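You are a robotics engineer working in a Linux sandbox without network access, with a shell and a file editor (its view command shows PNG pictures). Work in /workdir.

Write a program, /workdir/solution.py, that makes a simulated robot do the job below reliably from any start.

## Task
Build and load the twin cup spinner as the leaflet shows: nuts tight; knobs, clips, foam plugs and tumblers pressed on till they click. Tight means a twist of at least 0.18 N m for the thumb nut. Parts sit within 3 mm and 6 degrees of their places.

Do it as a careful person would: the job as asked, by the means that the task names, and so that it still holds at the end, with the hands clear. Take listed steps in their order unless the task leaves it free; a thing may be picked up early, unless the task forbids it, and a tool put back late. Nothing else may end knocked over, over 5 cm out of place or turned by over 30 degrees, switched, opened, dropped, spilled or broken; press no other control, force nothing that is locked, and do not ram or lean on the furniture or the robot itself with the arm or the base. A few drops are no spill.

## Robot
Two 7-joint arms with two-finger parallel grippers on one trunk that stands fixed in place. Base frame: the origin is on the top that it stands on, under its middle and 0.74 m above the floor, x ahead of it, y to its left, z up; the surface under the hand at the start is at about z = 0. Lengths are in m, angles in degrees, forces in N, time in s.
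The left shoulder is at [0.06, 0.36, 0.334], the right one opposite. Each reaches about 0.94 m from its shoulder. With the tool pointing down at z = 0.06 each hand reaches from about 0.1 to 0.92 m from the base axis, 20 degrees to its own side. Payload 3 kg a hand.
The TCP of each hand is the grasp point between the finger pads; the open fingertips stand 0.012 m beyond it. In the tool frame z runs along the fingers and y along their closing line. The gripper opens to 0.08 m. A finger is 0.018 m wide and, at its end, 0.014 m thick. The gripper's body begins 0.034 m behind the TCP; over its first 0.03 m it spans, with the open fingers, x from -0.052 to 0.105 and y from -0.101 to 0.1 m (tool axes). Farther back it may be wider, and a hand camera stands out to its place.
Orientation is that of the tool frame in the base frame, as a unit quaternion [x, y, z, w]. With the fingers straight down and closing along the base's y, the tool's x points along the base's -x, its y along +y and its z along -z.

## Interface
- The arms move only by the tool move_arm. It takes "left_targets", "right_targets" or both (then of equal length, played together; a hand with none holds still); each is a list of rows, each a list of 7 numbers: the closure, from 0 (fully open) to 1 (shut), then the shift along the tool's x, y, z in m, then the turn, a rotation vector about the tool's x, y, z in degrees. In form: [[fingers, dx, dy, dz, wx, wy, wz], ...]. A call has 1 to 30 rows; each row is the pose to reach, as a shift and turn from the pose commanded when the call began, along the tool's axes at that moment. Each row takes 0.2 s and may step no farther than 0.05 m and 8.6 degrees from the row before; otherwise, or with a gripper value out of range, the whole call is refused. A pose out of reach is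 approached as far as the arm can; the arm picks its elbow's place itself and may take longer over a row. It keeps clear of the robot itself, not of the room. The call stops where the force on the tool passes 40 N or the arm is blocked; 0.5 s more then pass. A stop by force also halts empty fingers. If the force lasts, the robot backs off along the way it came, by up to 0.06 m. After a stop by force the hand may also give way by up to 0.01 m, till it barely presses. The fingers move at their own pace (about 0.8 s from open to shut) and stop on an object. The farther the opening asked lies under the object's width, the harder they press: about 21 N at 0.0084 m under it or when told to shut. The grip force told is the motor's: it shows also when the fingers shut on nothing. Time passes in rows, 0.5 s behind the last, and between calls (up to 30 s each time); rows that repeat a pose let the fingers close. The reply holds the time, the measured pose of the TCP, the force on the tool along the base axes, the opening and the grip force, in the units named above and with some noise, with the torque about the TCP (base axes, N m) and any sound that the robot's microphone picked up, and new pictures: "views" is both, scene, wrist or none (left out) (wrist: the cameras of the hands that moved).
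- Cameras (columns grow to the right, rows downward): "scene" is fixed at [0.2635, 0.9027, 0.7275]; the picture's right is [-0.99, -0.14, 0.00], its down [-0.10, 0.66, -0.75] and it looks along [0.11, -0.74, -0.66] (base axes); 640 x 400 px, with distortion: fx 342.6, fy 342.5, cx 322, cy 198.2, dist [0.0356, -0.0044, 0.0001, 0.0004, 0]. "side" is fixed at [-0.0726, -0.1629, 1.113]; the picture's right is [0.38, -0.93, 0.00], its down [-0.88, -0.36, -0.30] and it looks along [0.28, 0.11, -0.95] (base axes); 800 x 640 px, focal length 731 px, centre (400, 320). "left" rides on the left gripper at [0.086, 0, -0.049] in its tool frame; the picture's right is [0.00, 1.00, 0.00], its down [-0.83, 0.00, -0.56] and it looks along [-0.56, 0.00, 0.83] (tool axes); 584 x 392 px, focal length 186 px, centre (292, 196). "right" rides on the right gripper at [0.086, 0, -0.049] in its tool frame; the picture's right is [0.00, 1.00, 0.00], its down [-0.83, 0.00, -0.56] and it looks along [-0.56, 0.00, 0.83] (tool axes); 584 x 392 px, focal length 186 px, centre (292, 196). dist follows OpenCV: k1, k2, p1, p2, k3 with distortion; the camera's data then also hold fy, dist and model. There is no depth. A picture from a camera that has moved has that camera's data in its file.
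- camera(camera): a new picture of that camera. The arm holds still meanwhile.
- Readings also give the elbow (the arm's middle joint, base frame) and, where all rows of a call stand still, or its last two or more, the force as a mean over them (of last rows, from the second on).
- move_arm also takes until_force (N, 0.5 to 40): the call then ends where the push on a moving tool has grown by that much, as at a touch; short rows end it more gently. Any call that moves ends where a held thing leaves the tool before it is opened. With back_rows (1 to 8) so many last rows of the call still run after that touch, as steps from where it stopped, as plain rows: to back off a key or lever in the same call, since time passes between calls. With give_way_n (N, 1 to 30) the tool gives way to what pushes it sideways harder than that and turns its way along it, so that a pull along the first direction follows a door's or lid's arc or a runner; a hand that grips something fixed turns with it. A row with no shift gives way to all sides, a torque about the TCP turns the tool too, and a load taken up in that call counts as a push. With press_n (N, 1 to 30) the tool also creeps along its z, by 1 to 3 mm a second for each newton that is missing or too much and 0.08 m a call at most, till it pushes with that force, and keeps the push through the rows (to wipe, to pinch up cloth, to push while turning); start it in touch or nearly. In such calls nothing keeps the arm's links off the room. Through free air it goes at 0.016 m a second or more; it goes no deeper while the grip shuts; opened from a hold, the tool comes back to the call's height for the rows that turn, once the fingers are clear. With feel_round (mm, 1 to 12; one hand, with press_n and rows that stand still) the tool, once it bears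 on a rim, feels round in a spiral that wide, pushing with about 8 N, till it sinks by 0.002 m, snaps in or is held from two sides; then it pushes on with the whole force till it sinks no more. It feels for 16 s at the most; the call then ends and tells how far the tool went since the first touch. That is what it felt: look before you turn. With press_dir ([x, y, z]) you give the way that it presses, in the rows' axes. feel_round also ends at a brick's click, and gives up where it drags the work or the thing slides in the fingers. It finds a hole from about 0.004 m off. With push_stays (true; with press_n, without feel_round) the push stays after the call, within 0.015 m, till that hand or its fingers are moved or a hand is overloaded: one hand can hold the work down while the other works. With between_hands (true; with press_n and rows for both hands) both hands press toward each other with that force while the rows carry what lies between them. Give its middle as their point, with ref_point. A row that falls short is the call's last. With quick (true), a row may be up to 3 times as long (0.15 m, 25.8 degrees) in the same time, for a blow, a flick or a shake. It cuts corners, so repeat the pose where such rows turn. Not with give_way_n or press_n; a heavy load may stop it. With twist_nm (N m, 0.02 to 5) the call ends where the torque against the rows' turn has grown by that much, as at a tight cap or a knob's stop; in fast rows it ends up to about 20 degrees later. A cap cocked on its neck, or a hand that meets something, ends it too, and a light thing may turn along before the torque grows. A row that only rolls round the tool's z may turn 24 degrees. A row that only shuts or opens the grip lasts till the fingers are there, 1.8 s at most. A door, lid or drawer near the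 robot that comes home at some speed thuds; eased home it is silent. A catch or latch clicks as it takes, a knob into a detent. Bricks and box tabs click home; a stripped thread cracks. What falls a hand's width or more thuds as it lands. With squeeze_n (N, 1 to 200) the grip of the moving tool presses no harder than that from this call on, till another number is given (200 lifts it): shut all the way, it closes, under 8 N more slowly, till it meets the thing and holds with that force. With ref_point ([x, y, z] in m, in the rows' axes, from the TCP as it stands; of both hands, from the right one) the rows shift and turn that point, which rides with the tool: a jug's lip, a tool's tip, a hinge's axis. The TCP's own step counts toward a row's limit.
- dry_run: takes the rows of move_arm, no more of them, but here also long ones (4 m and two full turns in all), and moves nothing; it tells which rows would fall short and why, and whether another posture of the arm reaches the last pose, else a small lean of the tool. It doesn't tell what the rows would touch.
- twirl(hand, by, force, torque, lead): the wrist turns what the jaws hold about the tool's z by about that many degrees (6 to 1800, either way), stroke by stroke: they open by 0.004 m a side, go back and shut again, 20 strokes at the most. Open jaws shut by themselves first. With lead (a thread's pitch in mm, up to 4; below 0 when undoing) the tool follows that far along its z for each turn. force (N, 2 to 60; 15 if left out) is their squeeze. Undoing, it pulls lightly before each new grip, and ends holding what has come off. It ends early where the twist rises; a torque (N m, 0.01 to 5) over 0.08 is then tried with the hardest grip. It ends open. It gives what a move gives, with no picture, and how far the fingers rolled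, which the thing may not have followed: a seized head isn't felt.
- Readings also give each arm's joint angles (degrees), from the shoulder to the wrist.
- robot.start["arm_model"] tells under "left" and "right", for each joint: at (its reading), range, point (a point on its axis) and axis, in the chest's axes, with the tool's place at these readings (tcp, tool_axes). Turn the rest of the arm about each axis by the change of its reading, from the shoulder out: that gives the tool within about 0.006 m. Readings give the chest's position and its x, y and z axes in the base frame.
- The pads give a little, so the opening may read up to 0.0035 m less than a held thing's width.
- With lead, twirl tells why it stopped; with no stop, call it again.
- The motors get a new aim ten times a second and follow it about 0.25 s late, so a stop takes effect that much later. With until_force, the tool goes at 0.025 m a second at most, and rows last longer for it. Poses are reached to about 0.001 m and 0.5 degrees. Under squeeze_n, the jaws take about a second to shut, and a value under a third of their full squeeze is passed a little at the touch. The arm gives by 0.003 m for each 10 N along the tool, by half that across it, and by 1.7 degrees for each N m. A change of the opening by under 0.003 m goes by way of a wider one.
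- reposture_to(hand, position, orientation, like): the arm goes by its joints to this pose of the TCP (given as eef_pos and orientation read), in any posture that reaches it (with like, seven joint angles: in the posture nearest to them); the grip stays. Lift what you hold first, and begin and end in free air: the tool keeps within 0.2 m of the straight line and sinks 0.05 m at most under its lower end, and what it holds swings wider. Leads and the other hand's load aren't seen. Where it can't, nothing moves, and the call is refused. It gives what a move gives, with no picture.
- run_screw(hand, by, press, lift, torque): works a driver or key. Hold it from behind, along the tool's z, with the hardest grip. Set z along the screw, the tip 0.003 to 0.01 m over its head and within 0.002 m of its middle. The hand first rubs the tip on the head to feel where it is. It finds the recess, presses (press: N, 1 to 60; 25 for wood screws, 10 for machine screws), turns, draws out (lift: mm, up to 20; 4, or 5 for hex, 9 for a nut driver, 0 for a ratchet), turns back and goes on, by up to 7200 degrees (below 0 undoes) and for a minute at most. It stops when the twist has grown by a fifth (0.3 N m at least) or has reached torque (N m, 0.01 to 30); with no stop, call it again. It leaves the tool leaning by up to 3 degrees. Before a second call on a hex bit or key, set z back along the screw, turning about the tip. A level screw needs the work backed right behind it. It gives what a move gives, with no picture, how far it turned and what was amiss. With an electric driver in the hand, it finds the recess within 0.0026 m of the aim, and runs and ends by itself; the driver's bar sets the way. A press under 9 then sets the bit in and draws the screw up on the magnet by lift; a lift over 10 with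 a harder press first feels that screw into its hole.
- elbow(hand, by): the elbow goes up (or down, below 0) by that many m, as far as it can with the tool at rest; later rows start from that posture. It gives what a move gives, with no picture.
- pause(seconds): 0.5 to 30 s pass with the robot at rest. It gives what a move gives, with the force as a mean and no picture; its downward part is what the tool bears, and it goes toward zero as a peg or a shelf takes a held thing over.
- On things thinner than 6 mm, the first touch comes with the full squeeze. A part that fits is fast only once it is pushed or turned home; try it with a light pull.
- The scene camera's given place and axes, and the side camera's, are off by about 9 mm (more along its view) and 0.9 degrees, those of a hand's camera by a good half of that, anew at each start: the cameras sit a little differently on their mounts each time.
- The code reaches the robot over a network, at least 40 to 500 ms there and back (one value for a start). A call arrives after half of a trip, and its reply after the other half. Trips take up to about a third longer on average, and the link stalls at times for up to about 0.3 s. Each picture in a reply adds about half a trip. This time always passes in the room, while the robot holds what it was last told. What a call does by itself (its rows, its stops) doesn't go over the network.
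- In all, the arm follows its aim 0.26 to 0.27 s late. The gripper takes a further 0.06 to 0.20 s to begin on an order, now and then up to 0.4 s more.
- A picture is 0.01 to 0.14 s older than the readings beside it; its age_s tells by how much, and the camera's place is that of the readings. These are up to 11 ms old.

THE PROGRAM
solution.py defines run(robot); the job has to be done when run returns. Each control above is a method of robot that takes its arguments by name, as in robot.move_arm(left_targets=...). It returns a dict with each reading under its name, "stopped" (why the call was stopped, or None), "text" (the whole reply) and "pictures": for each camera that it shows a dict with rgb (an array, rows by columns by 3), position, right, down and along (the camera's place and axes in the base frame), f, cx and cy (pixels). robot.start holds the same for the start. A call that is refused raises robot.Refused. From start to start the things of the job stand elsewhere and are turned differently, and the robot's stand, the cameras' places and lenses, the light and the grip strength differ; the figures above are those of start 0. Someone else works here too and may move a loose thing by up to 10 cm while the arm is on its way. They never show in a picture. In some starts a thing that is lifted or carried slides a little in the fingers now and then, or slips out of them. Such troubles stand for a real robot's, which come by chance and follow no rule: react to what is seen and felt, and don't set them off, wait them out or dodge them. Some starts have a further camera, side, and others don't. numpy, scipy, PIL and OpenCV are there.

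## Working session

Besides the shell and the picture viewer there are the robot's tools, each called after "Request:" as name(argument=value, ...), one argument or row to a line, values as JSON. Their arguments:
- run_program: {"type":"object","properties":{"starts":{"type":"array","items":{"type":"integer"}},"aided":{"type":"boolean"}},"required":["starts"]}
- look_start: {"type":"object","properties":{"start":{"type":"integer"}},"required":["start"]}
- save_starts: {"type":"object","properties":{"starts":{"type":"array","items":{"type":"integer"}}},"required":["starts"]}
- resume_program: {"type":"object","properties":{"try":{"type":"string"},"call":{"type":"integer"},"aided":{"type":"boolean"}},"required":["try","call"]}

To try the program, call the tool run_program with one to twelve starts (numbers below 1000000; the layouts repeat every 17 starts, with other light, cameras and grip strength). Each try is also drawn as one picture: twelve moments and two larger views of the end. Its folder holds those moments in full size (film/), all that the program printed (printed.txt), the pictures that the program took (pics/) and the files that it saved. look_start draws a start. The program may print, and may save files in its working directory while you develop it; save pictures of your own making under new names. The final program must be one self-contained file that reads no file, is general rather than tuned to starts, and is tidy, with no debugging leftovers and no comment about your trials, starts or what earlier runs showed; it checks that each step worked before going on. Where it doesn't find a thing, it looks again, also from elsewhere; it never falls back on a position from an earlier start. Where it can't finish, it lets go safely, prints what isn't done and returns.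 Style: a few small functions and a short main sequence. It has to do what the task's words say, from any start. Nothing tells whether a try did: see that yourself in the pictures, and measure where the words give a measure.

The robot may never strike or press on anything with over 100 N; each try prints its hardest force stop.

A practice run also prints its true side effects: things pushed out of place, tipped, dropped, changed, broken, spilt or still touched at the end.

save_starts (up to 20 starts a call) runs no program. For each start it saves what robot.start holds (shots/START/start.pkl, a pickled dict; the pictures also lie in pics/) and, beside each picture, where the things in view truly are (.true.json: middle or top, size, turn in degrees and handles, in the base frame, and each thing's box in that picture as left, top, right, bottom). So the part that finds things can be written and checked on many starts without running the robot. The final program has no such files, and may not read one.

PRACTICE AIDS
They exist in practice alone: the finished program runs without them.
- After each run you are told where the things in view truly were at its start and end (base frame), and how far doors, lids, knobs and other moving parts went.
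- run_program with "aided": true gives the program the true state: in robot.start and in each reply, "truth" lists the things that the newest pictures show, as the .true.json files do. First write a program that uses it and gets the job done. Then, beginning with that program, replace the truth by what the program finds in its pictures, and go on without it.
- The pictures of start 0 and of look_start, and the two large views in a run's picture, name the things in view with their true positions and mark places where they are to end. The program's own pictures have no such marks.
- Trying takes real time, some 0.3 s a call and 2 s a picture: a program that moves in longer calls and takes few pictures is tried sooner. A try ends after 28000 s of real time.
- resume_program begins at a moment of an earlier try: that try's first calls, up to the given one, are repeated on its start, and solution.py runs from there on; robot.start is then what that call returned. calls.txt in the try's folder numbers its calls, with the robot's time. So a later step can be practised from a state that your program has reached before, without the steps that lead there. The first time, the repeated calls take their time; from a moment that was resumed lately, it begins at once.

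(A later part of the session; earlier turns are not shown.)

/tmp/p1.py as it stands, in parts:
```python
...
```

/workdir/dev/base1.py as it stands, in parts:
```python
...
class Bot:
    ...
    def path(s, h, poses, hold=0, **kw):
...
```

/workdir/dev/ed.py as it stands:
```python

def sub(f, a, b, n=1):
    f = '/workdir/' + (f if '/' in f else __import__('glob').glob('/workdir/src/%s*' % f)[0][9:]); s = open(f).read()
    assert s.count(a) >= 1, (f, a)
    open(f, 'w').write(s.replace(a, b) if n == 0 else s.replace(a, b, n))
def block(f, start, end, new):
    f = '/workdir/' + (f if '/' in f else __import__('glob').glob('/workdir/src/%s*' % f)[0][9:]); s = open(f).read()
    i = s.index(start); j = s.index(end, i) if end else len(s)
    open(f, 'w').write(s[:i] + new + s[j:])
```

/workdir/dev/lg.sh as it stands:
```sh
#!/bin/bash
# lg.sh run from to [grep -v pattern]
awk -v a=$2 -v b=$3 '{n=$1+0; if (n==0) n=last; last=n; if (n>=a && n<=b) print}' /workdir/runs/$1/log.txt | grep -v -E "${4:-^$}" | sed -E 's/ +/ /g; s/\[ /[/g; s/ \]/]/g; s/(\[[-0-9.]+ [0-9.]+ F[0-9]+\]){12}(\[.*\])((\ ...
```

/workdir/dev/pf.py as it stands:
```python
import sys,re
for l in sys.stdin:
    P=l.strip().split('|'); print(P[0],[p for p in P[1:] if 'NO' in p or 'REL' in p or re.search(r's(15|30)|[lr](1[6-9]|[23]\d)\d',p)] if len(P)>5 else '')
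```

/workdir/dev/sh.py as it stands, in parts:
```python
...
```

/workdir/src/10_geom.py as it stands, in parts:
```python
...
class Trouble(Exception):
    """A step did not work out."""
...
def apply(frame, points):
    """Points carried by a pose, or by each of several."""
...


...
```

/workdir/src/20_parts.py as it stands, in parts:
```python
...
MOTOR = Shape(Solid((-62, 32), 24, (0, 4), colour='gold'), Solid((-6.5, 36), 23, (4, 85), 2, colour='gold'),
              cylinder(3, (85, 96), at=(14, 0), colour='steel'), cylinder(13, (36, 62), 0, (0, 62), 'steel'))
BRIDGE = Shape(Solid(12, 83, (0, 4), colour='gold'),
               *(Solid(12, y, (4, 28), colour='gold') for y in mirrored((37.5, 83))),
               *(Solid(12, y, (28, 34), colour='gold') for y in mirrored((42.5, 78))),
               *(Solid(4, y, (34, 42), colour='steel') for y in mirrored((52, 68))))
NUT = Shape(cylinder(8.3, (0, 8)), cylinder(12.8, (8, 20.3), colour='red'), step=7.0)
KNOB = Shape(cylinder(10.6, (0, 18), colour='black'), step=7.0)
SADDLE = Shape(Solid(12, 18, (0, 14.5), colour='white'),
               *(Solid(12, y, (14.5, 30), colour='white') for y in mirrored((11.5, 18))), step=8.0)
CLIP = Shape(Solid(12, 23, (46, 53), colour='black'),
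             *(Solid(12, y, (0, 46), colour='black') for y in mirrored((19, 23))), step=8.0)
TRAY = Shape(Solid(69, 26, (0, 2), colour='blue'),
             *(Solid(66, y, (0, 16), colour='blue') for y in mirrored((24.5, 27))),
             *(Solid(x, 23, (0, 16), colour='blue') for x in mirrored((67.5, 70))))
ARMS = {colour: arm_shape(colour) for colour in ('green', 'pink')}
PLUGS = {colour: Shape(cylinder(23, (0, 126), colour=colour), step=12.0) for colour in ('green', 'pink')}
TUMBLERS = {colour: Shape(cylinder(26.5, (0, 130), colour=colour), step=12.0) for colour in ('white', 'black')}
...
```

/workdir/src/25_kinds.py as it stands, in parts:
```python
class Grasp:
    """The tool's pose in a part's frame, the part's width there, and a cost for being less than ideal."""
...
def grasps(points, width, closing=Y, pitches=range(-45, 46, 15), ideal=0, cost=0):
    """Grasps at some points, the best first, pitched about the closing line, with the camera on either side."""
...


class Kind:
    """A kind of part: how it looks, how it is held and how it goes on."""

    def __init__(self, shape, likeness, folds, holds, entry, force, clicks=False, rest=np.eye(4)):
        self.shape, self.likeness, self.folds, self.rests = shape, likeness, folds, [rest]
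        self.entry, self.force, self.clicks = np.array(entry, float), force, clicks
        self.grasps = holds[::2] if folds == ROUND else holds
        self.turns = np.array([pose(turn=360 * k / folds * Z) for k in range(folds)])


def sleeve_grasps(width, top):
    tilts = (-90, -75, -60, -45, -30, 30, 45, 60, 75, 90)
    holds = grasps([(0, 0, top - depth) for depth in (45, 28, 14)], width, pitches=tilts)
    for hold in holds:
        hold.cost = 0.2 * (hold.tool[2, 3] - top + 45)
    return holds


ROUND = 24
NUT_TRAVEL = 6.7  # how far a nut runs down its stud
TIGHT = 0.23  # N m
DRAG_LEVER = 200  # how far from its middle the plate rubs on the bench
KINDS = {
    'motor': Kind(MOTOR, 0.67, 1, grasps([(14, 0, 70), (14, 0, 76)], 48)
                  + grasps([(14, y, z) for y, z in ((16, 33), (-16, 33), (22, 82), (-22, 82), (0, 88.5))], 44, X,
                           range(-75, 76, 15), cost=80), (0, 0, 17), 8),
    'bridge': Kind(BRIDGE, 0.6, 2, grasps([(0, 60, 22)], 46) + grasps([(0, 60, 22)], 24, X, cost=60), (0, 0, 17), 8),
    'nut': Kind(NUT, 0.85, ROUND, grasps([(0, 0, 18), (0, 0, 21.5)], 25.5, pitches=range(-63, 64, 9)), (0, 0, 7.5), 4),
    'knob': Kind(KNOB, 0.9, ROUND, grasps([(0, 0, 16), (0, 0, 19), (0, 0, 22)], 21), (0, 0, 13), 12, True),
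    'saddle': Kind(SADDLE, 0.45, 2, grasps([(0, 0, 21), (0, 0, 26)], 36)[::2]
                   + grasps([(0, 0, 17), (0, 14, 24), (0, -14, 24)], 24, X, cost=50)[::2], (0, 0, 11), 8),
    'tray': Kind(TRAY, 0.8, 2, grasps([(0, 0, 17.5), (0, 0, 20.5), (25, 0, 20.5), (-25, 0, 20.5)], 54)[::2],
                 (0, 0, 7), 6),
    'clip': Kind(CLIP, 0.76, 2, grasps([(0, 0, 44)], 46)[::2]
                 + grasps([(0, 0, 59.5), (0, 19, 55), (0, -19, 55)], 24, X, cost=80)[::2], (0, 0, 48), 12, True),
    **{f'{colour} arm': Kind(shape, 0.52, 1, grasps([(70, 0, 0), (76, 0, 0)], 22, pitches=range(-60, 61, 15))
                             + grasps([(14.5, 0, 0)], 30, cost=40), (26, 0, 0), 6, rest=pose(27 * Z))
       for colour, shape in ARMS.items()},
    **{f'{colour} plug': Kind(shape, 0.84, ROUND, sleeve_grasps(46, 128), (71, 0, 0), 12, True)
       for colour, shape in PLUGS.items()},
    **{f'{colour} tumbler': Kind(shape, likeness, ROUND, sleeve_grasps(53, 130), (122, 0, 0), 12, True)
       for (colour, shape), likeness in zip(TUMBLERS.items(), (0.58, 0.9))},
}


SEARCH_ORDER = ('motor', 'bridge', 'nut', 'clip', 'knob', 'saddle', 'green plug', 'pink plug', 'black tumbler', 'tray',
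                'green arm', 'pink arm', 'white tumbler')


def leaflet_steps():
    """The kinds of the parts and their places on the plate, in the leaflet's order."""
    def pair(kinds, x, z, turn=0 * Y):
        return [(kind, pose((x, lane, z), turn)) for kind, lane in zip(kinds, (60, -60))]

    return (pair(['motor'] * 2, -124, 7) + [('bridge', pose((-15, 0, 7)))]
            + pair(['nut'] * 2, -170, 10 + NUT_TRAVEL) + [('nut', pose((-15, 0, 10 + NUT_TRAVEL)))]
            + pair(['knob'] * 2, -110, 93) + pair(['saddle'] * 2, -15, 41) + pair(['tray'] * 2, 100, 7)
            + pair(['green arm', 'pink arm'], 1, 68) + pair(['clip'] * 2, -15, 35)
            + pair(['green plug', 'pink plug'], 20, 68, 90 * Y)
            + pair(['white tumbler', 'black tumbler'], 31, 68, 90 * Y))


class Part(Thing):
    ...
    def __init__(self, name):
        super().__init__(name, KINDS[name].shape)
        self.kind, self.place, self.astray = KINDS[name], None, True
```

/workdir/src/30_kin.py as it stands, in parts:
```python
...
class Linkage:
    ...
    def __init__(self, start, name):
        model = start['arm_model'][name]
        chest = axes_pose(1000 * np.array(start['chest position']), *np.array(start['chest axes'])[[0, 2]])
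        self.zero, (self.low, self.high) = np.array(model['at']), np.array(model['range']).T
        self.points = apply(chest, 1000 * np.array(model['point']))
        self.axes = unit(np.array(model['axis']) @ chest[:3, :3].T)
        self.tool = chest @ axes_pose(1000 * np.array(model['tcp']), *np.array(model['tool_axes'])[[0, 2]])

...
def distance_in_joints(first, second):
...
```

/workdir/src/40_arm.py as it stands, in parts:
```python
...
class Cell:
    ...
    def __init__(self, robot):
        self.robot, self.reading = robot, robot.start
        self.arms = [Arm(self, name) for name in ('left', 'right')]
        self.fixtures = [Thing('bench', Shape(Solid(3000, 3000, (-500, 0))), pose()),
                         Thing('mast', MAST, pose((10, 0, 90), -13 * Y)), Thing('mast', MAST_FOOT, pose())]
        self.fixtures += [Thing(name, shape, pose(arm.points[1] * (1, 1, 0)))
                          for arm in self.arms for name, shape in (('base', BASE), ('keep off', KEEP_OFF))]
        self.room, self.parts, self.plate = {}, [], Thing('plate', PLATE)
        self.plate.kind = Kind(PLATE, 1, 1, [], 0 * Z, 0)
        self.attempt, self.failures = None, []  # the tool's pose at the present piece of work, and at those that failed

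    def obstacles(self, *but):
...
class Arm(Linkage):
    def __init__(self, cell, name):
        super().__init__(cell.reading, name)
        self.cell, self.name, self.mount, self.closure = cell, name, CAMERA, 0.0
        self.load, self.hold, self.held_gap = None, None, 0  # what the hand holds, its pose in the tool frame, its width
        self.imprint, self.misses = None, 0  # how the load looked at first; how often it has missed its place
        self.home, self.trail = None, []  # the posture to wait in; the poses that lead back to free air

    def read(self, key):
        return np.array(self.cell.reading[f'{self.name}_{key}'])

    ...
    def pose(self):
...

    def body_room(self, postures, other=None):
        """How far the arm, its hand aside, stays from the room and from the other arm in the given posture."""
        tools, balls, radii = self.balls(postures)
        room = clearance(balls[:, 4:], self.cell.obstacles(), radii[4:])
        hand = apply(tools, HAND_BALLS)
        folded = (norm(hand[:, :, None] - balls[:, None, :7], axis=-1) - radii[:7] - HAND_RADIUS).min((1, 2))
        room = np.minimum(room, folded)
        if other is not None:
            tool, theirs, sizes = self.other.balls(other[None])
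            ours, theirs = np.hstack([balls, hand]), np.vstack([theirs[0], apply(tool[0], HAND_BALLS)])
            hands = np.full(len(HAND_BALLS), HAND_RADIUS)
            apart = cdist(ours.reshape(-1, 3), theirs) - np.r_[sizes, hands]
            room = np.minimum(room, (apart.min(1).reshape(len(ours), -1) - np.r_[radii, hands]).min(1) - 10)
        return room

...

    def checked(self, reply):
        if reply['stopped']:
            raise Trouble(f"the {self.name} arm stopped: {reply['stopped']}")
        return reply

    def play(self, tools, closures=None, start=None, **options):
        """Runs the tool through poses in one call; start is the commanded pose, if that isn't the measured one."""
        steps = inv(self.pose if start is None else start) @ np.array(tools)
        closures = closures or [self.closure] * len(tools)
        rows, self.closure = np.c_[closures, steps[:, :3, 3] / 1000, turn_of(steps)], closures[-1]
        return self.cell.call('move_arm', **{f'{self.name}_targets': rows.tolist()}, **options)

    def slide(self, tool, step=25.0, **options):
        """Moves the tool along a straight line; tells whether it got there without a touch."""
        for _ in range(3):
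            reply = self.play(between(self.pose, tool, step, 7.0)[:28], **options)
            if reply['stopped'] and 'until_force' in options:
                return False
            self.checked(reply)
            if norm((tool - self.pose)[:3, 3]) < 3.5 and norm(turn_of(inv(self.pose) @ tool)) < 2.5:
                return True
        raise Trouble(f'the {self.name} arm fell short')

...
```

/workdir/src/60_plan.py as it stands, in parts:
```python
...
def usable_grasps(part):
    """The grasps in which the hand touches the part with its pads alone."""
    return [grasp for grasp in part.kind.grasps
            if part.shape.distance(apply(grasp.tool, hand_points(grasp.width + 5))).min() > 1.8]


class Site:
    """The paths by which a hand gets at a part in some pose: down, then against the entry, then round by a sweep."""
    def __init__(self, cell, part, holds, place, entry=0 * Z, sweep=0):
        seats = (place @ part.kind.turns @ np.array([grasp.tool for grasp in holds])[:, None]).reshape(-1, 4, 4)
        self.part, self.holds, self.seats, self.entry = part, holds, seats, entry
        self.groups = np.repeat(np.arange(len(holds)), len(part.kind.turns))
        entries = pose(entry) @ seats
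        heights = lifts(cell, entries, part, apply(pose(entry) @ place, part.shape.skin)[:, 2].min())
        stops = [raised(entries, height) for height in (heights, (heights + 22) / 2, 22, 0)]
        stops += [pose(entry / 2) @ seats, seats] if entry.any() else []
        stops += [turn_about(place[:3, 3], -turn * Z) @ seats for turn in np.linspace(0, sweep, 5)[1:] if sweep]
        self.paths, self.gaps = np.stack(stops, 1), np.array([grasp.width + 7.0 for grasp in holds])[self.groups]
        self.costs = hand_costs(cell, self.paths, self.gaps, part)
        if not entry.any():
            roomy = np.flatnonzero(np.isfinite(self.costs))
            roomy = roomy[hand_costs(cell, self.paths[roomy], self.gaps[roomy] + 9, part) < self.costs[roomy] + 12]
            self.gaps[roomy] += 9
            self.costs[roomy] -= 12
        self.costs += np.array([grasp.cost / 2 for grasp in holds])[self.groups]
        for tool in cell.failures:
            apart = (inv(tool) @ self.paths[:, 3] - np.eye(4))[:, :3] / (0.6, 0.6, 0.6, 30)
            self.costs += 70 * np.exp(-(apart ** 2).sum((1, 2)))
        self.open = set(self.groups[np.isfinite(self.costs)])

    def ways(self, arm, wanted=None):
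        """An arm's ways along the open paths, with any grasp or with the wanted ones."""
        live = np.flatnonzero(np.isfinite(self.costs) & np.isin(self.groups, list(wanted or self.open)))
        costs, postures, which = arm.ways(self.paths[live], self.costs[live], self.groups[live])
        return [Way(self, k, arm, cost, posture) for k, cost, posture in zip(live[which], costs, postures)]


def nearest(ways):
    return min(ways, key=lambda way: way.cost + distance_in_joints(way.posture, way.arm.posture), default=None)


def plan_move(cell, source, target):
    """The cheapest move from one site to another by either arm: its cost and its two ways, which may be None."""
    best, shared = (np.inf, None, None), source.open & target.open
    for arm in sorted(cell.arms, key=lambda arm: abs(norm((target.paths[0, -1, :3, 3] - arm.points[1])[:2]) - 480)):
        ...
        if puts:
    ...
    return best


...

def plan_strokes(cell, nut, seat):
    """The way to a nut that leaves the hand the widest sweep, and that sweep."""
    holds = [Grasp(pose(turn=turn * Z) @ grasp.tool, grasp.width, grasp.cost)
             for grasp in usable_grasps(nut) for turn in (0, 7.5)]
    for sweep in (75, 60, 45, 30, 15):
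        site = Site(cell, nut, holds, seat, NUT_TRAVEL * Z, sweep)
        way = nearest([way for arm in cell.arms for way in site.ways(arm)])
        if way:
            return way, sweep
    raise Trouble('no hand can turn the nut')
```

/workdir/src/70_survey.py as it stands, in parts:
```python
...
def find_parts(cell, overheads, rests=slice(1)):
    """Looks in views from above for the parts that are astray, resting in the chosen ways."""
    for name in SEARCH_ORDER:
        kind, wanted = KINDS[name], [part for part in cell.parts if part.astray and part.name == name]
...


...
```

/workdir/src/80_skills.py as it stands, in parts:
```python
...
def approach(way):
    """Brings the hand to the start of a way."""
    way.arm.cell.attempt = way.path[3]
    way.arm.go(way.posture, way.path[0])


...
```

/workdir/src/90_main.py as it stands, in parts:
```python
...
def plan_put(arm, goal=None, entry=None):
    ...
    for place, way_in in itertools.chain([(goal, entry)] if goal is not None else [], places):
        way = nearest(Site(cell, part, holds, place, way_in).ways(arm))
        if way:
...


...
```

```bash
cd /workdir && grep -l 'left the tool\|left the fingers' runs/0[23]*/log.txt; for f in runs/0[23]*/log.txt; do grep -H -E 'left the tool|left the fingers|PRINT slid' $f | cut -c6-170; done; for s in 48 50; do echo "--- $s"; a=$(grep -E 'left the tool|left the fingers' runs/034_start$s/log.txt | head -1 | cut -d' ' -f1); W=170 dev/lg.sh 034_start$s $((a-12)) $((a+12)) '<' | head -32; done
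```

```text
runs/029_start21/log.txt
runs/033_start34/log.txt
runs/034_start34/log.txt
runs/034_start48/log.txt
runs/034_start50/log.txt
025_start18/log.txt:186 417 PRINT slid nut
025_start18/log.txt:188 422 PRINT slid nut
025_start20/log.txt:166 293 PRINT slid nut
025_start21/log.txt:290 688 PRINT slid nut
025_start21/log.txt:292 690 PRINT slid nut
025_start21/log.txt:296 694 PRINT slid nut
025_start21/log.txt:303 708 PRINT slid nut
025_start21/log.txt:305 710 PRINT slid nut
025_start27/log.txt:81 144 PRINT slid motor
025_start27/log.txt:240 563 PRINT slid nut
029_start21/log.txt:99 174   ~ move_arm stopped in row 4 (right hand): the held thing left the tool; the commanded pose is now the measured one
029_start27/log.txt:138 230 PRINT slid motor [-0.8  0.  -0.2] 3.7 was 0.47
029_start33/log.txt:286 773 PRINT slid nut [-0.8  0.   4.6] 0.0 was 0.15
033_start34/log.txt:64 139   ~ move_arm stopped in row 8 (left hand): the held thing left the tool; the commanded pose is now the measured one
034_start34/log.txt:64 143   ~ move_arm stopped in row 8 (left hand): the held thing left the tool; the commanded pose is now the measured one
034_start42/log.txt:761 1695 PRINT slid green arm [-4.  0.  3.] 0.0 was 0.29
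034_start42/log.txt:778 1776 PRINT slid green arm [-2.4  0.   0.6] 0.8 was 0.40
034_start42/log.txt:819 1866 PRINT slid green arm [0.  0.  0.6] -8.2 was 0.42
034_start42/log.txt:866 2019 PRINT slid green arm [-0.8  0.  -0.2] 0.8 was 0.33
034_start45/log.txt:757 1806 PRINT slid green arm [-12.    0.   -6.6] -2.3 was 0.25
034_start45/log.txt:777 1878 PRINT slid green arm [-2.4  0.   0.6] 1.5 was 0.35
034_start45/log.txt:818 1946 PRINT slid green arm [-0.8  0.   0.6] -6.0 was 0.33
034_start45/log.txt:843 1998 PRINT slid green arm [0.  0.  1.4] -2.2 was 0.34
034_start48/log.txt:279 641   ~ move_arm stopped in row 4 (right hand): the held thing left the tool; the commanded pose is now the measured one
034_start50/log.txt:308 620 PRINT Trying again: the nut has left the fingers
034_start50/log.txt:309 620   ~ move_arm stopped in row 1 (right hand): the held thing left the tool; the commanded pose is now the measured one
034_start50/log.txt:309 621 PRINT Trying again: the right arm stopped: stopped in row 1 (right hand): the held thing left the tool; the commanded pose is now the mea
034_start50/log.txt:329 650 PRINT slid nut [0.  0.  5.4] 0.0 was -0.08
034_start50/log.txt:352 684 PRINT slid nut [ 0.  0. -1.] 1.5 was 0.51
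--- 48
267 618 take nut right cost 1 tilt -27 gap 41 width 25 at [0. 0. 21.5]
270 629 spot nut [0.5 0.3 0.0/-0.4] like 0.85 fit [1.0 0.7 0.2/-0.8] 
272 633 spot nut [0.3 0.3 0.0/-0.3] like 0.84 fit [0.5 0.5 0.1/-0.7] 
276 638 taken gap 24.7 grip 36.3 F [0. -0.5 -1.] slid [-0.9 0. 0.5]
276 638 mount nut right cost 16 tilt -27 gap 32 width 25 at [0. 0. 21.5]
278 641 hold 46 0.77 gap 24.7 
278 641 plate [0.1 -0.3 0.0/0.1] fit [0.1 -0.6 0.2/0.2] found 0.72 true[-0.2 0.2 0.0]
279 641 ~ move_arm stopped in row 4 (right hand): the held thing left the tool; the commanded pose is now the measured one
279 646 PRINT Trying again: the right hand met something
280 648 seek nut [226.3 -103.6 55.8]
289 664 found [225.8 -104.5 10.2] [0. 0. -0.2] 
289 664 take nut right cost 4 tilt 27 gap 41 width 25 at [0. 0. 21.5]
--- 50
298 607 spot nut [-0.0 0.1 0.0/-0.4] like 0.91 fit [-0.0 0.2 0.1/-0.7] 
300 609 spot nut [-0.2 -0.0 0.0/-0.3] like 0.78 fit [-0.3 -0.0 0.3/-0.6] 
304 613 taken gap 24.6 grip 22.2 F [0.3 0.6 -0.3] slid [-0.5 0. 0.7]
304 613 mount nut right cost 16 tilt 36 gap 32 width 25 at [0. 0. 21.5]
306 616 hold 31 0.72 gap 24.6 
306 616 plate [0.2 -0.0 0.0/0.0] fit [0.5 -0.1 0.0/0.0] found 0.72 true[-0.7 0.2 0.0]
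308 620 PRINT Trying again: the nut has left the fingers
309 620 ~ move_arm stopped in row 1 (right hand): the held thing left the tool; the commanded pose is now the measured one
309 621 PRINT Trying again: the right arm stopped: stopped in row 1 (right hand): the held thing left the tool; the commanded pose is now the measured one
309 621 seek nut [283.1 -56.2 56.2]
318 633 found [281.6 -58.8 10.2] [0. 0. 0.4] 
318 633 take nut right cost 2 tilt -27 gap 41 width 25 at [0. 0. 21.5]
```

```bash
cd /workdir && W=170 dev/lg.sh 034_start34 52 110 '<' | head -50; echo; W=170 dev/lg.sh 029_start21 85 135 '<' | head -30; echo; W=150 dev/lg.sh 034_start48 289 420 '<|plate' | head -40; python dev/sh.py 034_start48 r 278 283 285 287 289 292
```

```text
56 104 walls 735.0 -529.0
56 104 == step 0 make_room cpu 32
56 104 drag plate left cost 7 tilt 15 gap 22 width 6 at [-170. 60. 23.] [19.5 18.3 0.0/-2.4]
61 135 plate [-0.2 0.1 0.0/0.0] fit [-0.5 0.1 -0.2/0.1] found 0.77 true[-0.3 -0.6 0.0]
64 143 ~ move_arm stopped in row 8 (left hand): the held thing left the tool; the commanded pose is now the measured one
65 145 ~ move_arm stopped in row 1 (left hand): the force on the tool changed by as much as was asked; the commanded pose now li
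68 150 plate [-4.5 -6.1 0.0/2.5] fit [-4.5 -6.1 0.6/2.5] found 0.66 true[-0.3 -4.0 0.0]
68 150 drag plate left cost 2 tilt 15 gap 22 width 6 at [-170. 60. 23.] [12.2 17.3 0.0/-0.8]
71 155 plate [-0.5 -4.4 0.0/0.0] fit [-0.5 -4.4 -0.3/0.0] found 0.74 true[0.2 0.4 0.0]
75 165 ~ move_arm stopped in row 1 (left hand): the force on the tool changed by as much as was asked; the commanded pose now li
78 170 plate [-0.4 -0.1 0.0/0.6] fit [-0.8 -0.3 0.2/1.3] found 0.76 true[-0.4 -0.3 0.0]
78 170 == step 1 install motor cpu 37
78 170 take motor left cost 33 tilt 45 gap 64 width 48 at [14. 0. 70.]
81 176 spot motor [0.2 -0.2 0.0/0.0] like 0.65 fit [0.5 -0.3 -0.1/0.0] true[-0.3 -0.1 0.0]
83 182 spot motor [-0.1 0.1 0.0/0.0] like 0.66 fit [-0.2 0.1 -0.1/0.0] true[-0.2 -0.2 0.0]
87 188 taken gap 47.8 grip 26.1 F [0.4 0.3 -2.3] slid [0.8 0. 0.1]
87 188 mount motor left cost 25 tilt 45 gap 55 width 48 at [14. 0. 70.]
89 191 hold 70 0.70 gap 47.8 true[-0.3 0.3 0.3]
89 191 plate [-0.4 -0.3 0.0/0.3] fit [-0.9 -0.6 0.1/0.5] found 0.85 true[0.1 0.0 0.0]
91 195 hold 70 0.60 gap 47.8 true[-0.2 -0.5 0.7]
91 195 plate [0.3 -0.2 0.0/0.2] fit [0.6 -0.4 -0.0/0.5] found 0.84 true[-0.2 0.2 0.0]
93 199 hold 70 0.65 gap 47.8 true[-0.1 0.5 0.4]
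93 199 plate [-0.1 -0.1 0.0/0.1] fit [-0.1 -0.2 0.2/0.2] found 0.82 true[-0.2 0.3 0.0]
101 212 push 4 left 0.1 side [-0.2 0.1 0.] F [-0.8 0.2 0.8] T [3. -7. -1.] 
102 215 push 8 left 0.1 side [-0.2 -0. 0.] F [-0.4 -1.6 4.7] T [2. -11. -3.] 
106 221 mounted
107 221 plate [0.1 0.1 0.0/0.1] fit [0.3 0.1 0.2/0.2] found 0.73 true[-0.3 0.3 0.0]
107 221 seated True motor [-0.0 2.1 2.2/-0.1] [2.5 1.2] 0.67 true[0.3 0.6 0.0]
107 221 == step 2 install motor cpu 41
107 221 take motor right cost 110 tilt -15 gap 60 width 44 at [14. 22. 82.]

87 160 plate [0.0 -0.0 0.0/-0.1] fit [0.1 -0.0 0.6/-0.1] found 0.79 true[-0.6 0.9 0.0]
87 160 confirm motor [1.8 0.4] 0.65 true[-0.5 0.2 0.0]
87 160 mounted
87 160 == step 2 install motor cpu 36
87 160 take motor right cost 10 tilt 45 gap 64 width 48 at [14. 0. 76.]
90 165 spot motor [0.4 0.2 0.0/0.0] like 0.71 fit [0.8 0.3 -0.4/0.1] true[-0.2 -0.2 0.0]
92 168 spot motor [0.4 0.1 0.0/-0.1] like 0.78 fit [0.8 0.2 -0.3/-0.2] true[-0.6 -0.3 0.0]
96 173 taken gap 47.9 grip 29.9 F [0.1 -0.6 -2.5] slid [-0.6 0. -0.3]
96 173 mount motor right cost 41 tilt 45 gap 55 width 48 at [14. 0. 76.]
98 174 hold 63 0.64 gap 47.9 true[0.4 -0.7 -0.8]
98 174 plate [-0.1 0.0 0.0/0.0] fit [-0.1 0.0 0.1/0.0] found 0.87 true[-0.6 0.9 0.0]
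99 174 ~ move_arm stopped in row 4 (right hand): the held thing left the tool; the commanded pose is now the measured one
99 179 PRINT Trying again: the right hand met something
100 180 seek motor [308.5 -291.6 98.8]
108 188 found [308.1 -290.3 48.] [-0. -0. -99.3] true[-0.1 0.3 7.0]
108 188 take motor left cost 0 tilt -15 gap 64 width 48 at [14. 0. 70.]
115 206 spot motor [-0.6 -0.1 0.0/0.2] like 0.58 fit [-1.3 -0.2 0.4/0.5] true[0.5 0.4 7.0]
117 211 spot motor [0.0 0.2 0.0/-0.2] like 0.5 fit [0.0 0.4 2.4/-0.3] true[0.5 0.2 7.0]
121 216 taken gap 47.8 grip 29.9 F [-0.1 0.6 -3.] slid [-0.2 0. -0.5]
121 216 mount motor left cost 8 tilt -15 gap 55 width 48 at [14. 0. 70.]
123 217 hold 117 0.65 gap 47.8 true[-0.7 -0.4 6.5]
123 217 plate [0.1 0.2 0.0/-0.0] fit [0.2 0.4 0.3/-0.0] found 0.75 true[-0.7 0.7 0.0]
125 222 hold 117 0.65 gap 47.8 true[-0.5 -0.0 6.6]
125 222 plate [0.1 -0.1 0.0/0.0] fit [0.1 -0.3 0.7/0.0] found 0.67 true[-0.7 0.8 0.0]
127 224 hold 117 0.69 gap 47.8 true[0.2 -0.0 6.8]
127 224 plate [0.0 -0.2 0.0/0.0] fit [0.1 -0.4 0.4/0.1] found 0.67 true[-0.8 1.0 0.0]
130 230 push 4 left -6.9 side [-0.3 0.3 0.] F [0.5 -3.2 2.7] T [-5. 9. 2.] 
130 230 PRINT Trying again: the motor did not go home
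133 234 mount motor left cost 76 tilt -15 gap 55 width 48 at [13.9 0. 69.5]
135 234 hold 117 0.64 gap 47.7 true[-0.1 -0.2 7.2]

289 664 found [225.8 -104.5 10.2] [0. 0. -0.2] 
289 664 take nut right cost 4 tilt 27 gap 41 width 25 at [0. 0. 21.5]
292 672 spot nut [0.0 0.1 0.0/-0.2] like 0.89 fit [0.0 0.2 0.1/-0.3] 
294 675 spot nut [0.3 0.0 0.0/0.0] like 0.8 fit [0.7 0.0 0.1/0.1] 
298 681 taken gap 24.5 grip 35.9 F [0.9 -0.2 -0.3] slid [-0.6 0. 0.]
298 681 mount nut right cost 44 tilt 27 gap 32 width 25 at [0. 0. 21.5]
300 684 hold 31 0.75 gap 24.5 
302 689 hold 31 0.66 gap 24.5 
303 689 ~ move_arm stopped in row 1 (right hand): the force on the tool changed by as much as was asked; the commanded pose now l
303 691 PRINT Trying again: the right hand met something
305 694 mount nut right cost 59 tilt 27 gap 32 width 25 at [-0.5 0. 21.8]
307 696 hold 31 0.75 gap 24.1 
309 701 hold 31 0.70 gap 24.1 
310 701 ~ move_arm stopped in row 1 (right hand): the force on the tool changed by as much as was asked; the commanded pose now l
310 703 PRINT Trying again: the right hand met something
312 706 mount nut right cost 97 tilt 27 gap 32 width 25 at [-0.5 0. 21.8]
314 708 hold 31 0.75 gap 24.1 
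316 713 hold 31 0.64 gap 24.1 
317 713 ~ move_arm stopped in row 1 (right hand): the force on the tool changed by as much as was asked; the commanded pose now l
317 715 PRINT Trying again: the right hand met something
319 718 mount nut right cost 107 tilt 27 gap 32 width 25 at [-0.5 0. 21.8]
321 720 hold 31 0.66 gap 24.1 
323 725 hold 31 0.62 gap 24.1 
324 725 ~ move_arm stopped in row 1 (right hand): the force on the tool changed by as much as was asked; the commanded pose now l
324 727 PRINT Trying again: the right hand met something
326 730 mount nut right cost 129 tilt 27 gap 32 width 25 at [-0.5 0. 21.8]
329 735 hold 31 0.72 gap 24.1 
331 740 hold 31 0.66 gap 24.1 
332 740 ~ move_arm stopped in row 1 (right hand): the force on the tool changed by as much as was asked; the commanded pose now l
332 743 PRINT Stopped: the right hand met something. Not done: nut, nut, knob, knob, saddle, saddle, tray, tray, green arm, pink arm, clip, clip, gree
334 745 set_down nut right cost 20 tilt 27 gap 32 width 25 at [-0.5 0. 21.8] [180. -30. 0.]
336 748 hold 31 0.68 gap 24.1 
338 753 hold 31 0.66 gap 24.1 
340 756 hold 31 0.64 gap 24.1 
342 761 push 4 left 0.6 side [0.4 -0.2 0.] F [0.4 0.2 3.7] T [-5. -7. 2.] 
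```

View /workdir/v/a.png

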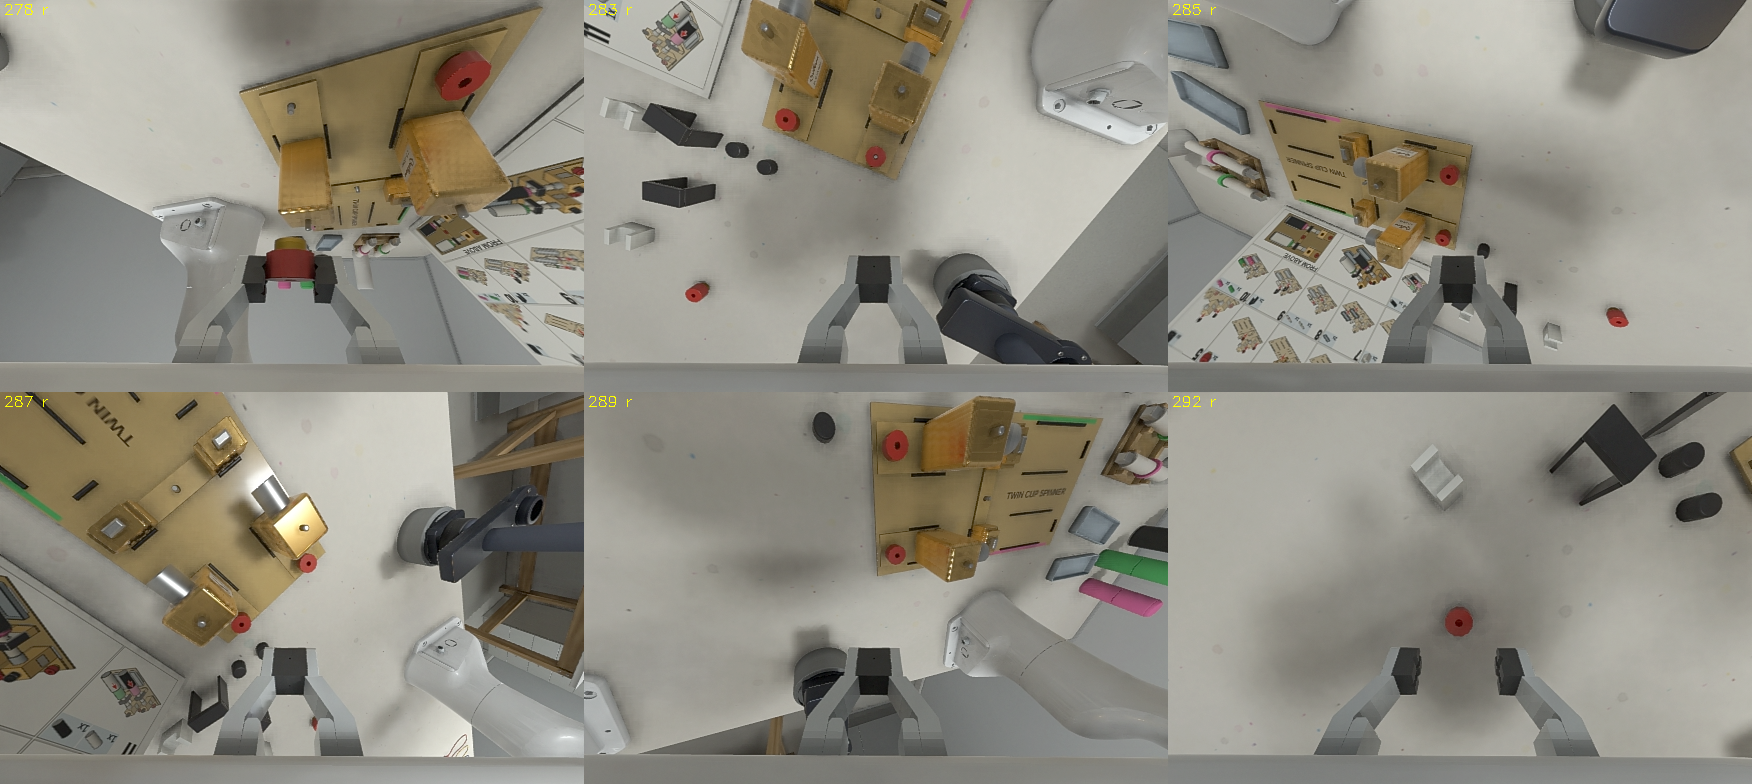

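```bash
cd /workdir && for f in runs/0[23]*/log.txt; do awk -v f=$(basename $(dirname $f)) '/ mount /{m=$4" "$5} /push .*feel_round/{ if (m !~ /arm/) print f, m, "|", prev, "=>", $0} /push/{prev=$5" "$6" "$7}' $f | sed -E 's/ +/ /g' | cut -c1-200; done; echo; for f in runs/034*/log.txt; do awk '/ mount /{m=$4; if ($5 ~ /arm|plug|tumbler/) m=$5} /push 4 left/{printf "%s:%s ", m, $6}' $f; echo; done | cut -c1-330
```

```text
034_start38 clip left | left 5.5 side => 940 1859 push 12 {'feel_round': 4} left -0.2 side [1.1 0.5 0. ] F [ 1.8 -0.1 0.7] T [-4. 1. -1.] CLICK
034_start39 tray right | left 2.8 side => 688 1484 push 6 {'feel_round': 4} left 0.2 side [-2.2 -0.7 0. ] F [-0.9 -0. 1.1] T [ 3. -3. -4.] 
```

```bash
cd /workdir && for f in runs/034*/log.txt; do awk '/ mount /{m=$4; if ($5 ~ /arm|plug|tumbler/) m=$5} / push /{for(i=1;i<=NF;i++) if ($i=="left") {printf "%s%s", ($4==4? " " m ":" : ">"), $(i+1); break}}' $f; echo; done | cut -c1-420; grep -c 'feel_round' runs/02*/log.txt runs/03[0-3]*/log.txt | grep -v ':0'
```

```text
 motor:0.1>0.1 motor:0.1 motor:0.3>0.2 bridge:-0.1>-0.2 nut:0.7 nut:0.7 nut:0.6 nut:0.6 nut:0.3 nut:0.2 knob:0.1>0.1 knob:0.3>0.3 saddle:-0.0>-0.1 saddle:-0.0>-0.1 tray:0.2>0.1 tray:-0.1>-0.1 arm:20.8>20.6>-11.2
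 motor:0.1>-0.0 motor:-0.1>-0.1 bridge:0.1>-0.1 nut:0.1 nut:0.1 nut:0.4 nut:0.4
 motor:0.0>0.0 motor:0.2>0.2 bridge:-0.1>-0.2 nut:0.7 nut:0.7 nut:0.4 nut:0.4 nut:0.7 nut:0.7 knob:0.5>0.5 knob:0.2>0.1 saddle:-0.3>-0.3 saddle:-0.1
 motor:-0.0>-0.0 motor:-0.0>-0.0 bridge:-0.1>-0.1 nut:0.1 nut:0.1 nut:0.9 nut:0.9 nut:0.2 nut:0.2 knob:0.1>0.1 knob:0.1>0.1 saddle:6.6>0.2 saddle:0.1>0.1 tray:0.3>0.3 tray:0.1>0.1 arm:21.5>1.0 arm:21.1>21.0>-0.1 clip:0.0>0.0 clip:5.6>5.5>-0.2 plug:1.2>1.1 plug:0.6>0.5 tumbler:1.7>1.8 tumbler:-1.0>-1.1
 motor:0.2>0.1 motor:-0.2>-0.3 bridge:-0.3>-0.4 nut:0.3 nut:0.3 nut:-0.5 nut:-0.5 nut:0.2 nut:0.2 knob:-0.2>-0.3 knob:0.2>0.2 saddle:0.1>-0.0 saddle:-0.2>-0.2 tray:3.2>2.8>0.2 tray:0.0>0.0 arm:20.4>20.3>20.1>20.0 arm:20.3>20.2>19.7>19.7 arm:-4.2 arm:23.8>23.8>22.5>22.4 arm:22.3>22.3>21.7>21.9 arm:-4.3 arm:4.1>1.4 arm:18.1>5.0>-0.1
 motor:-0.1>-0.1 motor:0.1>0.1 bridge:0.2>0.2 nut:0.2 nut:0.2 nut:0.4 nut:0.4 nut:0.4 nut:0.4 knob:0.4>0.4 knob:0.1>0.1 saddle:-0.1>-0.1 saddle:0.3 saddle:0.0>0.0 tray:-0.2>-0.2 tray:0.1>-0.0 arm:21.9>21.8>20.4>20.3 arm:25.7>25.7>22.7>22.7 arm:-4.0 arm:24.0>24.0>23.9>23.9 arm:24.5>24.5>21.3>21.2 arm:-5.7 arm:24.1>24.0>23.4>23.2 arm:-4.0
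 motor:-0.1>-0.1 motor:-0.0
 motor:-0.1>-0.1 motor:-0.2>-0.2 bridge:0.0>-0.1 nut:0.5 nut:0.5 nut:0.4 nut:0.4 nut:0.9 nut:0.9 knob:0.5>0.5 knob:0.4>0.4 saddle:0.1>0.1 saddle:-0.1 saddle:0.0 saddle:-0.0>-0.1 tray:-0.2>-0.2 tray:-0.1>-0.2 arm:21.0>21.0>7.2>6.9 arm:22.2>22.2>20.7>20.7 arm:-9.0 arm:22.9>20.5>20.6>20.7 arm:-6.8
 motor:-0.0>-0.0 motor:0.3>0.3 bridge:-0.0>-0.1 nut:0.4 nut:0.4 nut:0.6
 motor:0.1>-0.0 motor:0.1>-0.1 bridge:-0.0>-0.1 nut:0.5 nut:0.5 nut:-0.2
```

```bash
cd /workdir && cp -r src /tmp/src_034 && python - <<'EOF'
exec(open('dev/ed.py').read())
block('25','class Kind:','def sleeve_grasps','''def lying(shape, turn):
    """The pose in which a shape, turned so, touches the bench."""
    return pose(-apply(pose(turn=turn), shape.skin)[:, 2].min() * Z, turn)


class Kind:
    """A kind of part: how it looks, how it is held, how it goes on and how it may lie after a fall."""

    def __init__(self, shape, likeness, folds, holds, entry, force, clicks=False, falls=(), spots=()):
        self.shape, self.likeness, self.folds = shape, likeness, folds
        self.entry, self.force, self.clicks = np.array(entry, float), force, clicks
        self.grasps = holds[::2] if folds == ROUND else holds
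        self.turns = np.array([pose(turn=360 * k / folds * Z) for k in range(folds)])
        self.rests = [lying(shape, turn) for turn in (0 * Z, *falls)]
        self.spares = [Grasp(grasp.tool @ pose(-back * Z), width, 30 + 2 * back) for point, width, closing in spots
                       for grasp in grasps([point], width, closing, range(-180, 180, 15)) for back in (0, 6.5)]


class ArmKind(Kind):
    """A collar arm. It comes on a rack; on the bench it lies on its collar and rolls."""

    def __init__(self, shape):
        holds = grasps([(14.5, 0, 0)], 30, ideal=15) + grasps([(70, 0, 0), (76, 0, 0)], 22, Y, range(-60, 61, 15), cost=40)
        super().__init__(shape, 0.52, 1, holds, (26, 0, 0), 7)
        self.rests = [pose(RACK_HEIGHT * Z), lying(shape, -3 * Y)]
        self.pinches = grasps([(-75, 0, 7)], 14)


''')
block('25','ROUND = 24','SEARCH_ORDER','''ROUND = 24
RACK_HEIGHT = 27
AXIS_HEIGHT = 69  # of the motors' sockets
NUT_TRAVEL = 6.7  # how far a nut runs down its stud
TIGHT = 0.23  # N m
DRAG_LEVER = 200  # how far from its middle the plate rubs on the bench
KINDS = {
    'motor': Kind(MOTOR, 0.67, 1, grasps([(14, 0, 70), (14, 0, 76)], 48)
                  + grasps([(14, y, z) for y, z in ((16, 33), (-16, 33), (22, 82), (-22, 82), (0, 88.5))], 44, X,
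                           range(-75, 76, 15), cost=80), (0, 0, 17), 8,
                  falls=(90 * X, -90 * X), spots=[((14, y, 76), 44, X) for y in (-12, 12)]),
    'bridge': Kind(BRIDGE, 0.6, 2, grasps([(0, 60, 22)], 46) + grasps([(0, 60, 22)], 24, X, cost=60), (0, 0, 17), 8,
                   falls=[90 * Y], spots=[((0, 60, 20), 46, Y)]),
    'nut': Kind(NUT, 0.85, ROUND, grasps([(0, 0, 18), (0, 0, 21.5)], 25.5, pitches=range(-63, 64, 9)), (0, 0, 7.5), 4,
                falls=(90 * Y, 61 * Y, 180 * Y), spots=[((0, 0, z), 25.5, Y) for z in (9, 15)]),
    'knob': Kind(KNOB, 0.9, ROUND, grasps([(0, 0, 16), (0, 0, 19), (0, 0, 22)], 21), (0, 0, 13), 12, True,
                 falls=[90 * Y], spots=[((0, 0, 12), 21, Y)]),
    'saddle': Kind(SADDLE, 0.45, 2, grasps([(0, 0, 21), (0, 0, 26)], 36)[::2]
                   + grasps([(0, 0, 17), (0, 14, 24), (0, -14, 24)], 24, X, cost=50)[::2], (0, 0, 11), 8,
                   falls=(90 * Y, 90 * X, 180 * X), spots=[((0, 0, 15), 36, Y), ((0, 0, 12), 24, X)]),
    'tray': Kind(TRAY, 0.8, 2, grasps([(0, 0, 17.5), (0, 0, 20.5), (25, 0, 20.5), (-25, 0, 20.5)], 54)[::2],
                 (0, 0, 7), 6),
    'clip': Kind(CLIP, 0.76, 2, grasps([(0, 0, 44)], 46)[::2]
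                 + grasps([(0, 0, 59.5), (0, 19, 55), (0, -19, 55)], 24, X, cost=80)[::2], (0, 0, 48), 12, True,
                 falls=(90 * Y, 90 * X, 180 * X), spots=[((0, 0, 44), 46, Y), ((0, 19, 50), 24, X), ((0, 19, 25), 24, X)]),
    **{f'{colour} arm': ArmKind(shape) for colour, shape in ARMS.items()},
    **{f'{colour} plug': Kind(shape, 0.84, ROUND, sleeve_grasps(46, 128), (71, 0, 0), 12, True, [90 * Y])
       for colour, shape in PLUGS.items()},
    **{f'{colour} tumbler': Kind(shape, likeness, ROUND, sleeve_grasps(53, 130), (122, 0, 0), 12, True, [90 * Y])
       for (colour, shape), likeness in zip(TUMBLERS.items(), (0.58, 0.9))},
}
''')
sub('25',"pair(['green arm', 'pink arm'], 1, 68)","pair(['green arm', 'pink arm'], 1, AXIS_HEIGHT)")
sub('25',"""        self.kind, self.place, self.astray = KINDS[name], None, True
""","""        self.kind, self.place, self.astray = KINDS[name], None, True

    @property
    def toppled(self):
        return self.pose[2, 2] < 0.9
""")
# arm: per-arm failures, limits, slips
sub('30',"""        self.points = apply(chest""","""        self.high[3] -= 5  # bent further, the arm counts as meeting itself
        self.points = apply(chest""")
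sub('40',"""        self.attempt, self.failures = None, []  # the tool's pose at the present piece of work, and at those that failed
""","")
sub('40',"""        self.home, self.trail = None, []  # the posture to wait in; the poses that lead back to free air
""","""        self.home, self.trail = None, []  # the posture to wait in; the poses that lead back to free air
        self.attempt, self.failures = None, []  # the tool's pose at the present piece of work, and at those that failed
""")
sub('40',"""            apart = cdist(ours.reshape(-1, 3), theirs) - np.r_[sizes, hands]
            room = np.minimum(room, (apart.min(1).reshape(len(ours), -1) - np.r_[radii, hands]).min(1) - 10)""",
"""            apart = cdist(ours.reshape(-1, 3), theirs) - np.r_[sizes, hands]
            room = np.minimum(room, (apart.min(1).reshape(len(ours), -1) - np.r_[radii + 10, hands + 32]).min(1))""")
block('40','    def checked(self','    def play(','''    def checked(self, reply):
        """Passes a reply on unless the call was stopped; word that a load has left counts only while one is held."""
        if reply['stopped'] and (self.load or 'left the tool' not in reply['stopped']):
            raise Trouble(f"the {self.name} arm stopped: {reply['stopped']}")
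        return reply

''')
sub('40',"if reply['stopped'] and 'until_force' in options:","if 'as was asked' in (reply['stopped'] or ''):")
sub('60',"""        for tool in cell.failures:
            apart = (inv(tool) @ self.paths[:, 3] - np.eye(4))[:, :3] / (0.6, 0.6, 0.6, 30)
            self.costs += 70 * np.exp(-(apart ** 2).sum((1, 2)))
""","")
sub('60',"""        costs, postures, which = arm.ways(self.paths[live], self.costs[live], self.groups[live])
""","""        paths, costs = self.paths[live], self.costs[live]
        for tool in arm.failures:
            apart = (inv(tool) @ paths[:, 3] - np.eye(4))[:, :3] / (0.6, 0.6, 0.6, 30)
            costs += 70 * np.exp(-(apart ** 2).sum((1, 2)))
        costs, postures, which = arm.ways(paths, costs, self.groups[live])
""")
sub('60',"""    return [grasp for grasp in part.kind.grasps
""","""    return [grasp for grasp in part.kind.grasps + part.kind.spares * bool(part.toppled)
""")
block('60','def plan_strokes',None,'''def plan_strokes(cell, nut, seat):
    """The way to a nut that best combines room for the arm with a wide sweep for the hand, and that sweep."""
    holds = [Grasp(pose(turn=turn * Z) @ grasp.tool, grasp.width, grasp.cost)
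             for grasp in usable_grasps(nut) for turn in (0, 7.5)]
    best = (np.inf, None, None)
    for sweep, handicap in ((75, 0), (60, 25), (45, 55), (30, 100), (22, 135), (15, 180)):
        if handicap < best[0]:
            way = Site(cell, nut, holds, seat, NUT_TRAVEL * Z, sweep).best_way(cell.arms)
            best = min(best, (way.cost + handicap, way, sweep), key=lambda entry: entry[0]) if way else best
    if not best[1]:
        raise Trouble('no hand can turn the nut')
    return best[1:]
''')
block('60','''

def nearest(ways)''','def plan_move','''
    def best_way(self, arms):
        ways = [way for arm in arms for way in self.ways(arm)]
        return min(ways, key=lambda way: way.cost + distance_in_joints(way.posture, way.arm.posture), default=None)


''')
sub('90',"way = nearest(Site(cell, part, holds, place, way_in).ways(arm))","way = Site(cell, part, holds, place, way_in).best_way([arm])")
sub('80',"way.arm.cell.attempt = way.path[3]","way.arm.attempt = way.path[3]")
EOF
grep -n "as was asked\|changed by as much" runs/034_start48/log.txt | head -2; grep -h -o "stopped in row [0-9]* ([a-z]* hand): .\{0,60\}" runs/0[23]*/log.txt | sed -E 's/stopped in row [0-9]+ \([a-z]+ hand\): //' | cut -c1-50 | sort | uniq -c
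(cd /workdir; export OMP_NUM_THREADS=1; nohup python dev/p1.py "range(17,26)" > /tmp/p1a.txt 2>&1 & nohup python dev/p1.py "range(26,34)" > /tmp/p1b.txt 2>&1 &) ; sleep 1
```

```text
122:303 689   ~ move_arm stopped in row 1 (right hand): the force on the tool changed by as much as was asked; the commanded pose now l
129:310 701   ~ move_arm stopped in row 1 (right hand): the force on the tool changed by as much as was asked; the commanded pose now l
      7 it sank and bears again, or is held from two sides
      2 the arm was blocked (arm near the robot's body); t
     32 the force on the tool changed by as much as was as
     12 the force on the tool passed its limit at 40 N (th
      6 the held thing left the tool; the commanded pose i
     45 the torque grew by the amount asked; the commanded
```

```bash
cd /workdir && grep -h ' plate .*found' runs/034*/log.txt | sed -E 's/.*found ([0-9.]+).*/\1/' | sort -n | awk '{a[NR]=$1} END{print NR, a[1],a[2],a[3],a[4],a[5],a[6],a[8],a[10],a[15],a[20],a[30],a[50],a[int(NR/2)]}'; grep -H ' plate .*found 0.[0-4]' runs/034*/log.txt | cut -c6-130 | head -20; cat /tmp/p1a.txt /tmp/p1b.txt | python dev/pf.py
```

```text
552 0.47 0.49 0.52 0.53 0.53 0.54 0.54 0.55 0.56 0.57 0.58 0.60 0.68
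034_start39/log.txt:167 310   plate [0.2 -0.1 0.0/0.0] fit [0.3 -0.2 0.1/0.0] found 0.49 true[-0.6 -0.2 0.0]
034_start39/log.txt:169 312   plate [0.1 -0.0 0.0/0.1] fit [0.2 -0.1 0.1/0.1] found 0.47 true[-0.7 -0.2 0.0]
17 35 DRAG [19. 18.] -2 ['mot r204 -15/-15', 'nut l78 54/54 s30 l144 -27']
26 35 mot r34 45/45 ['nut r21 36/36 s30 l44 -27']
```

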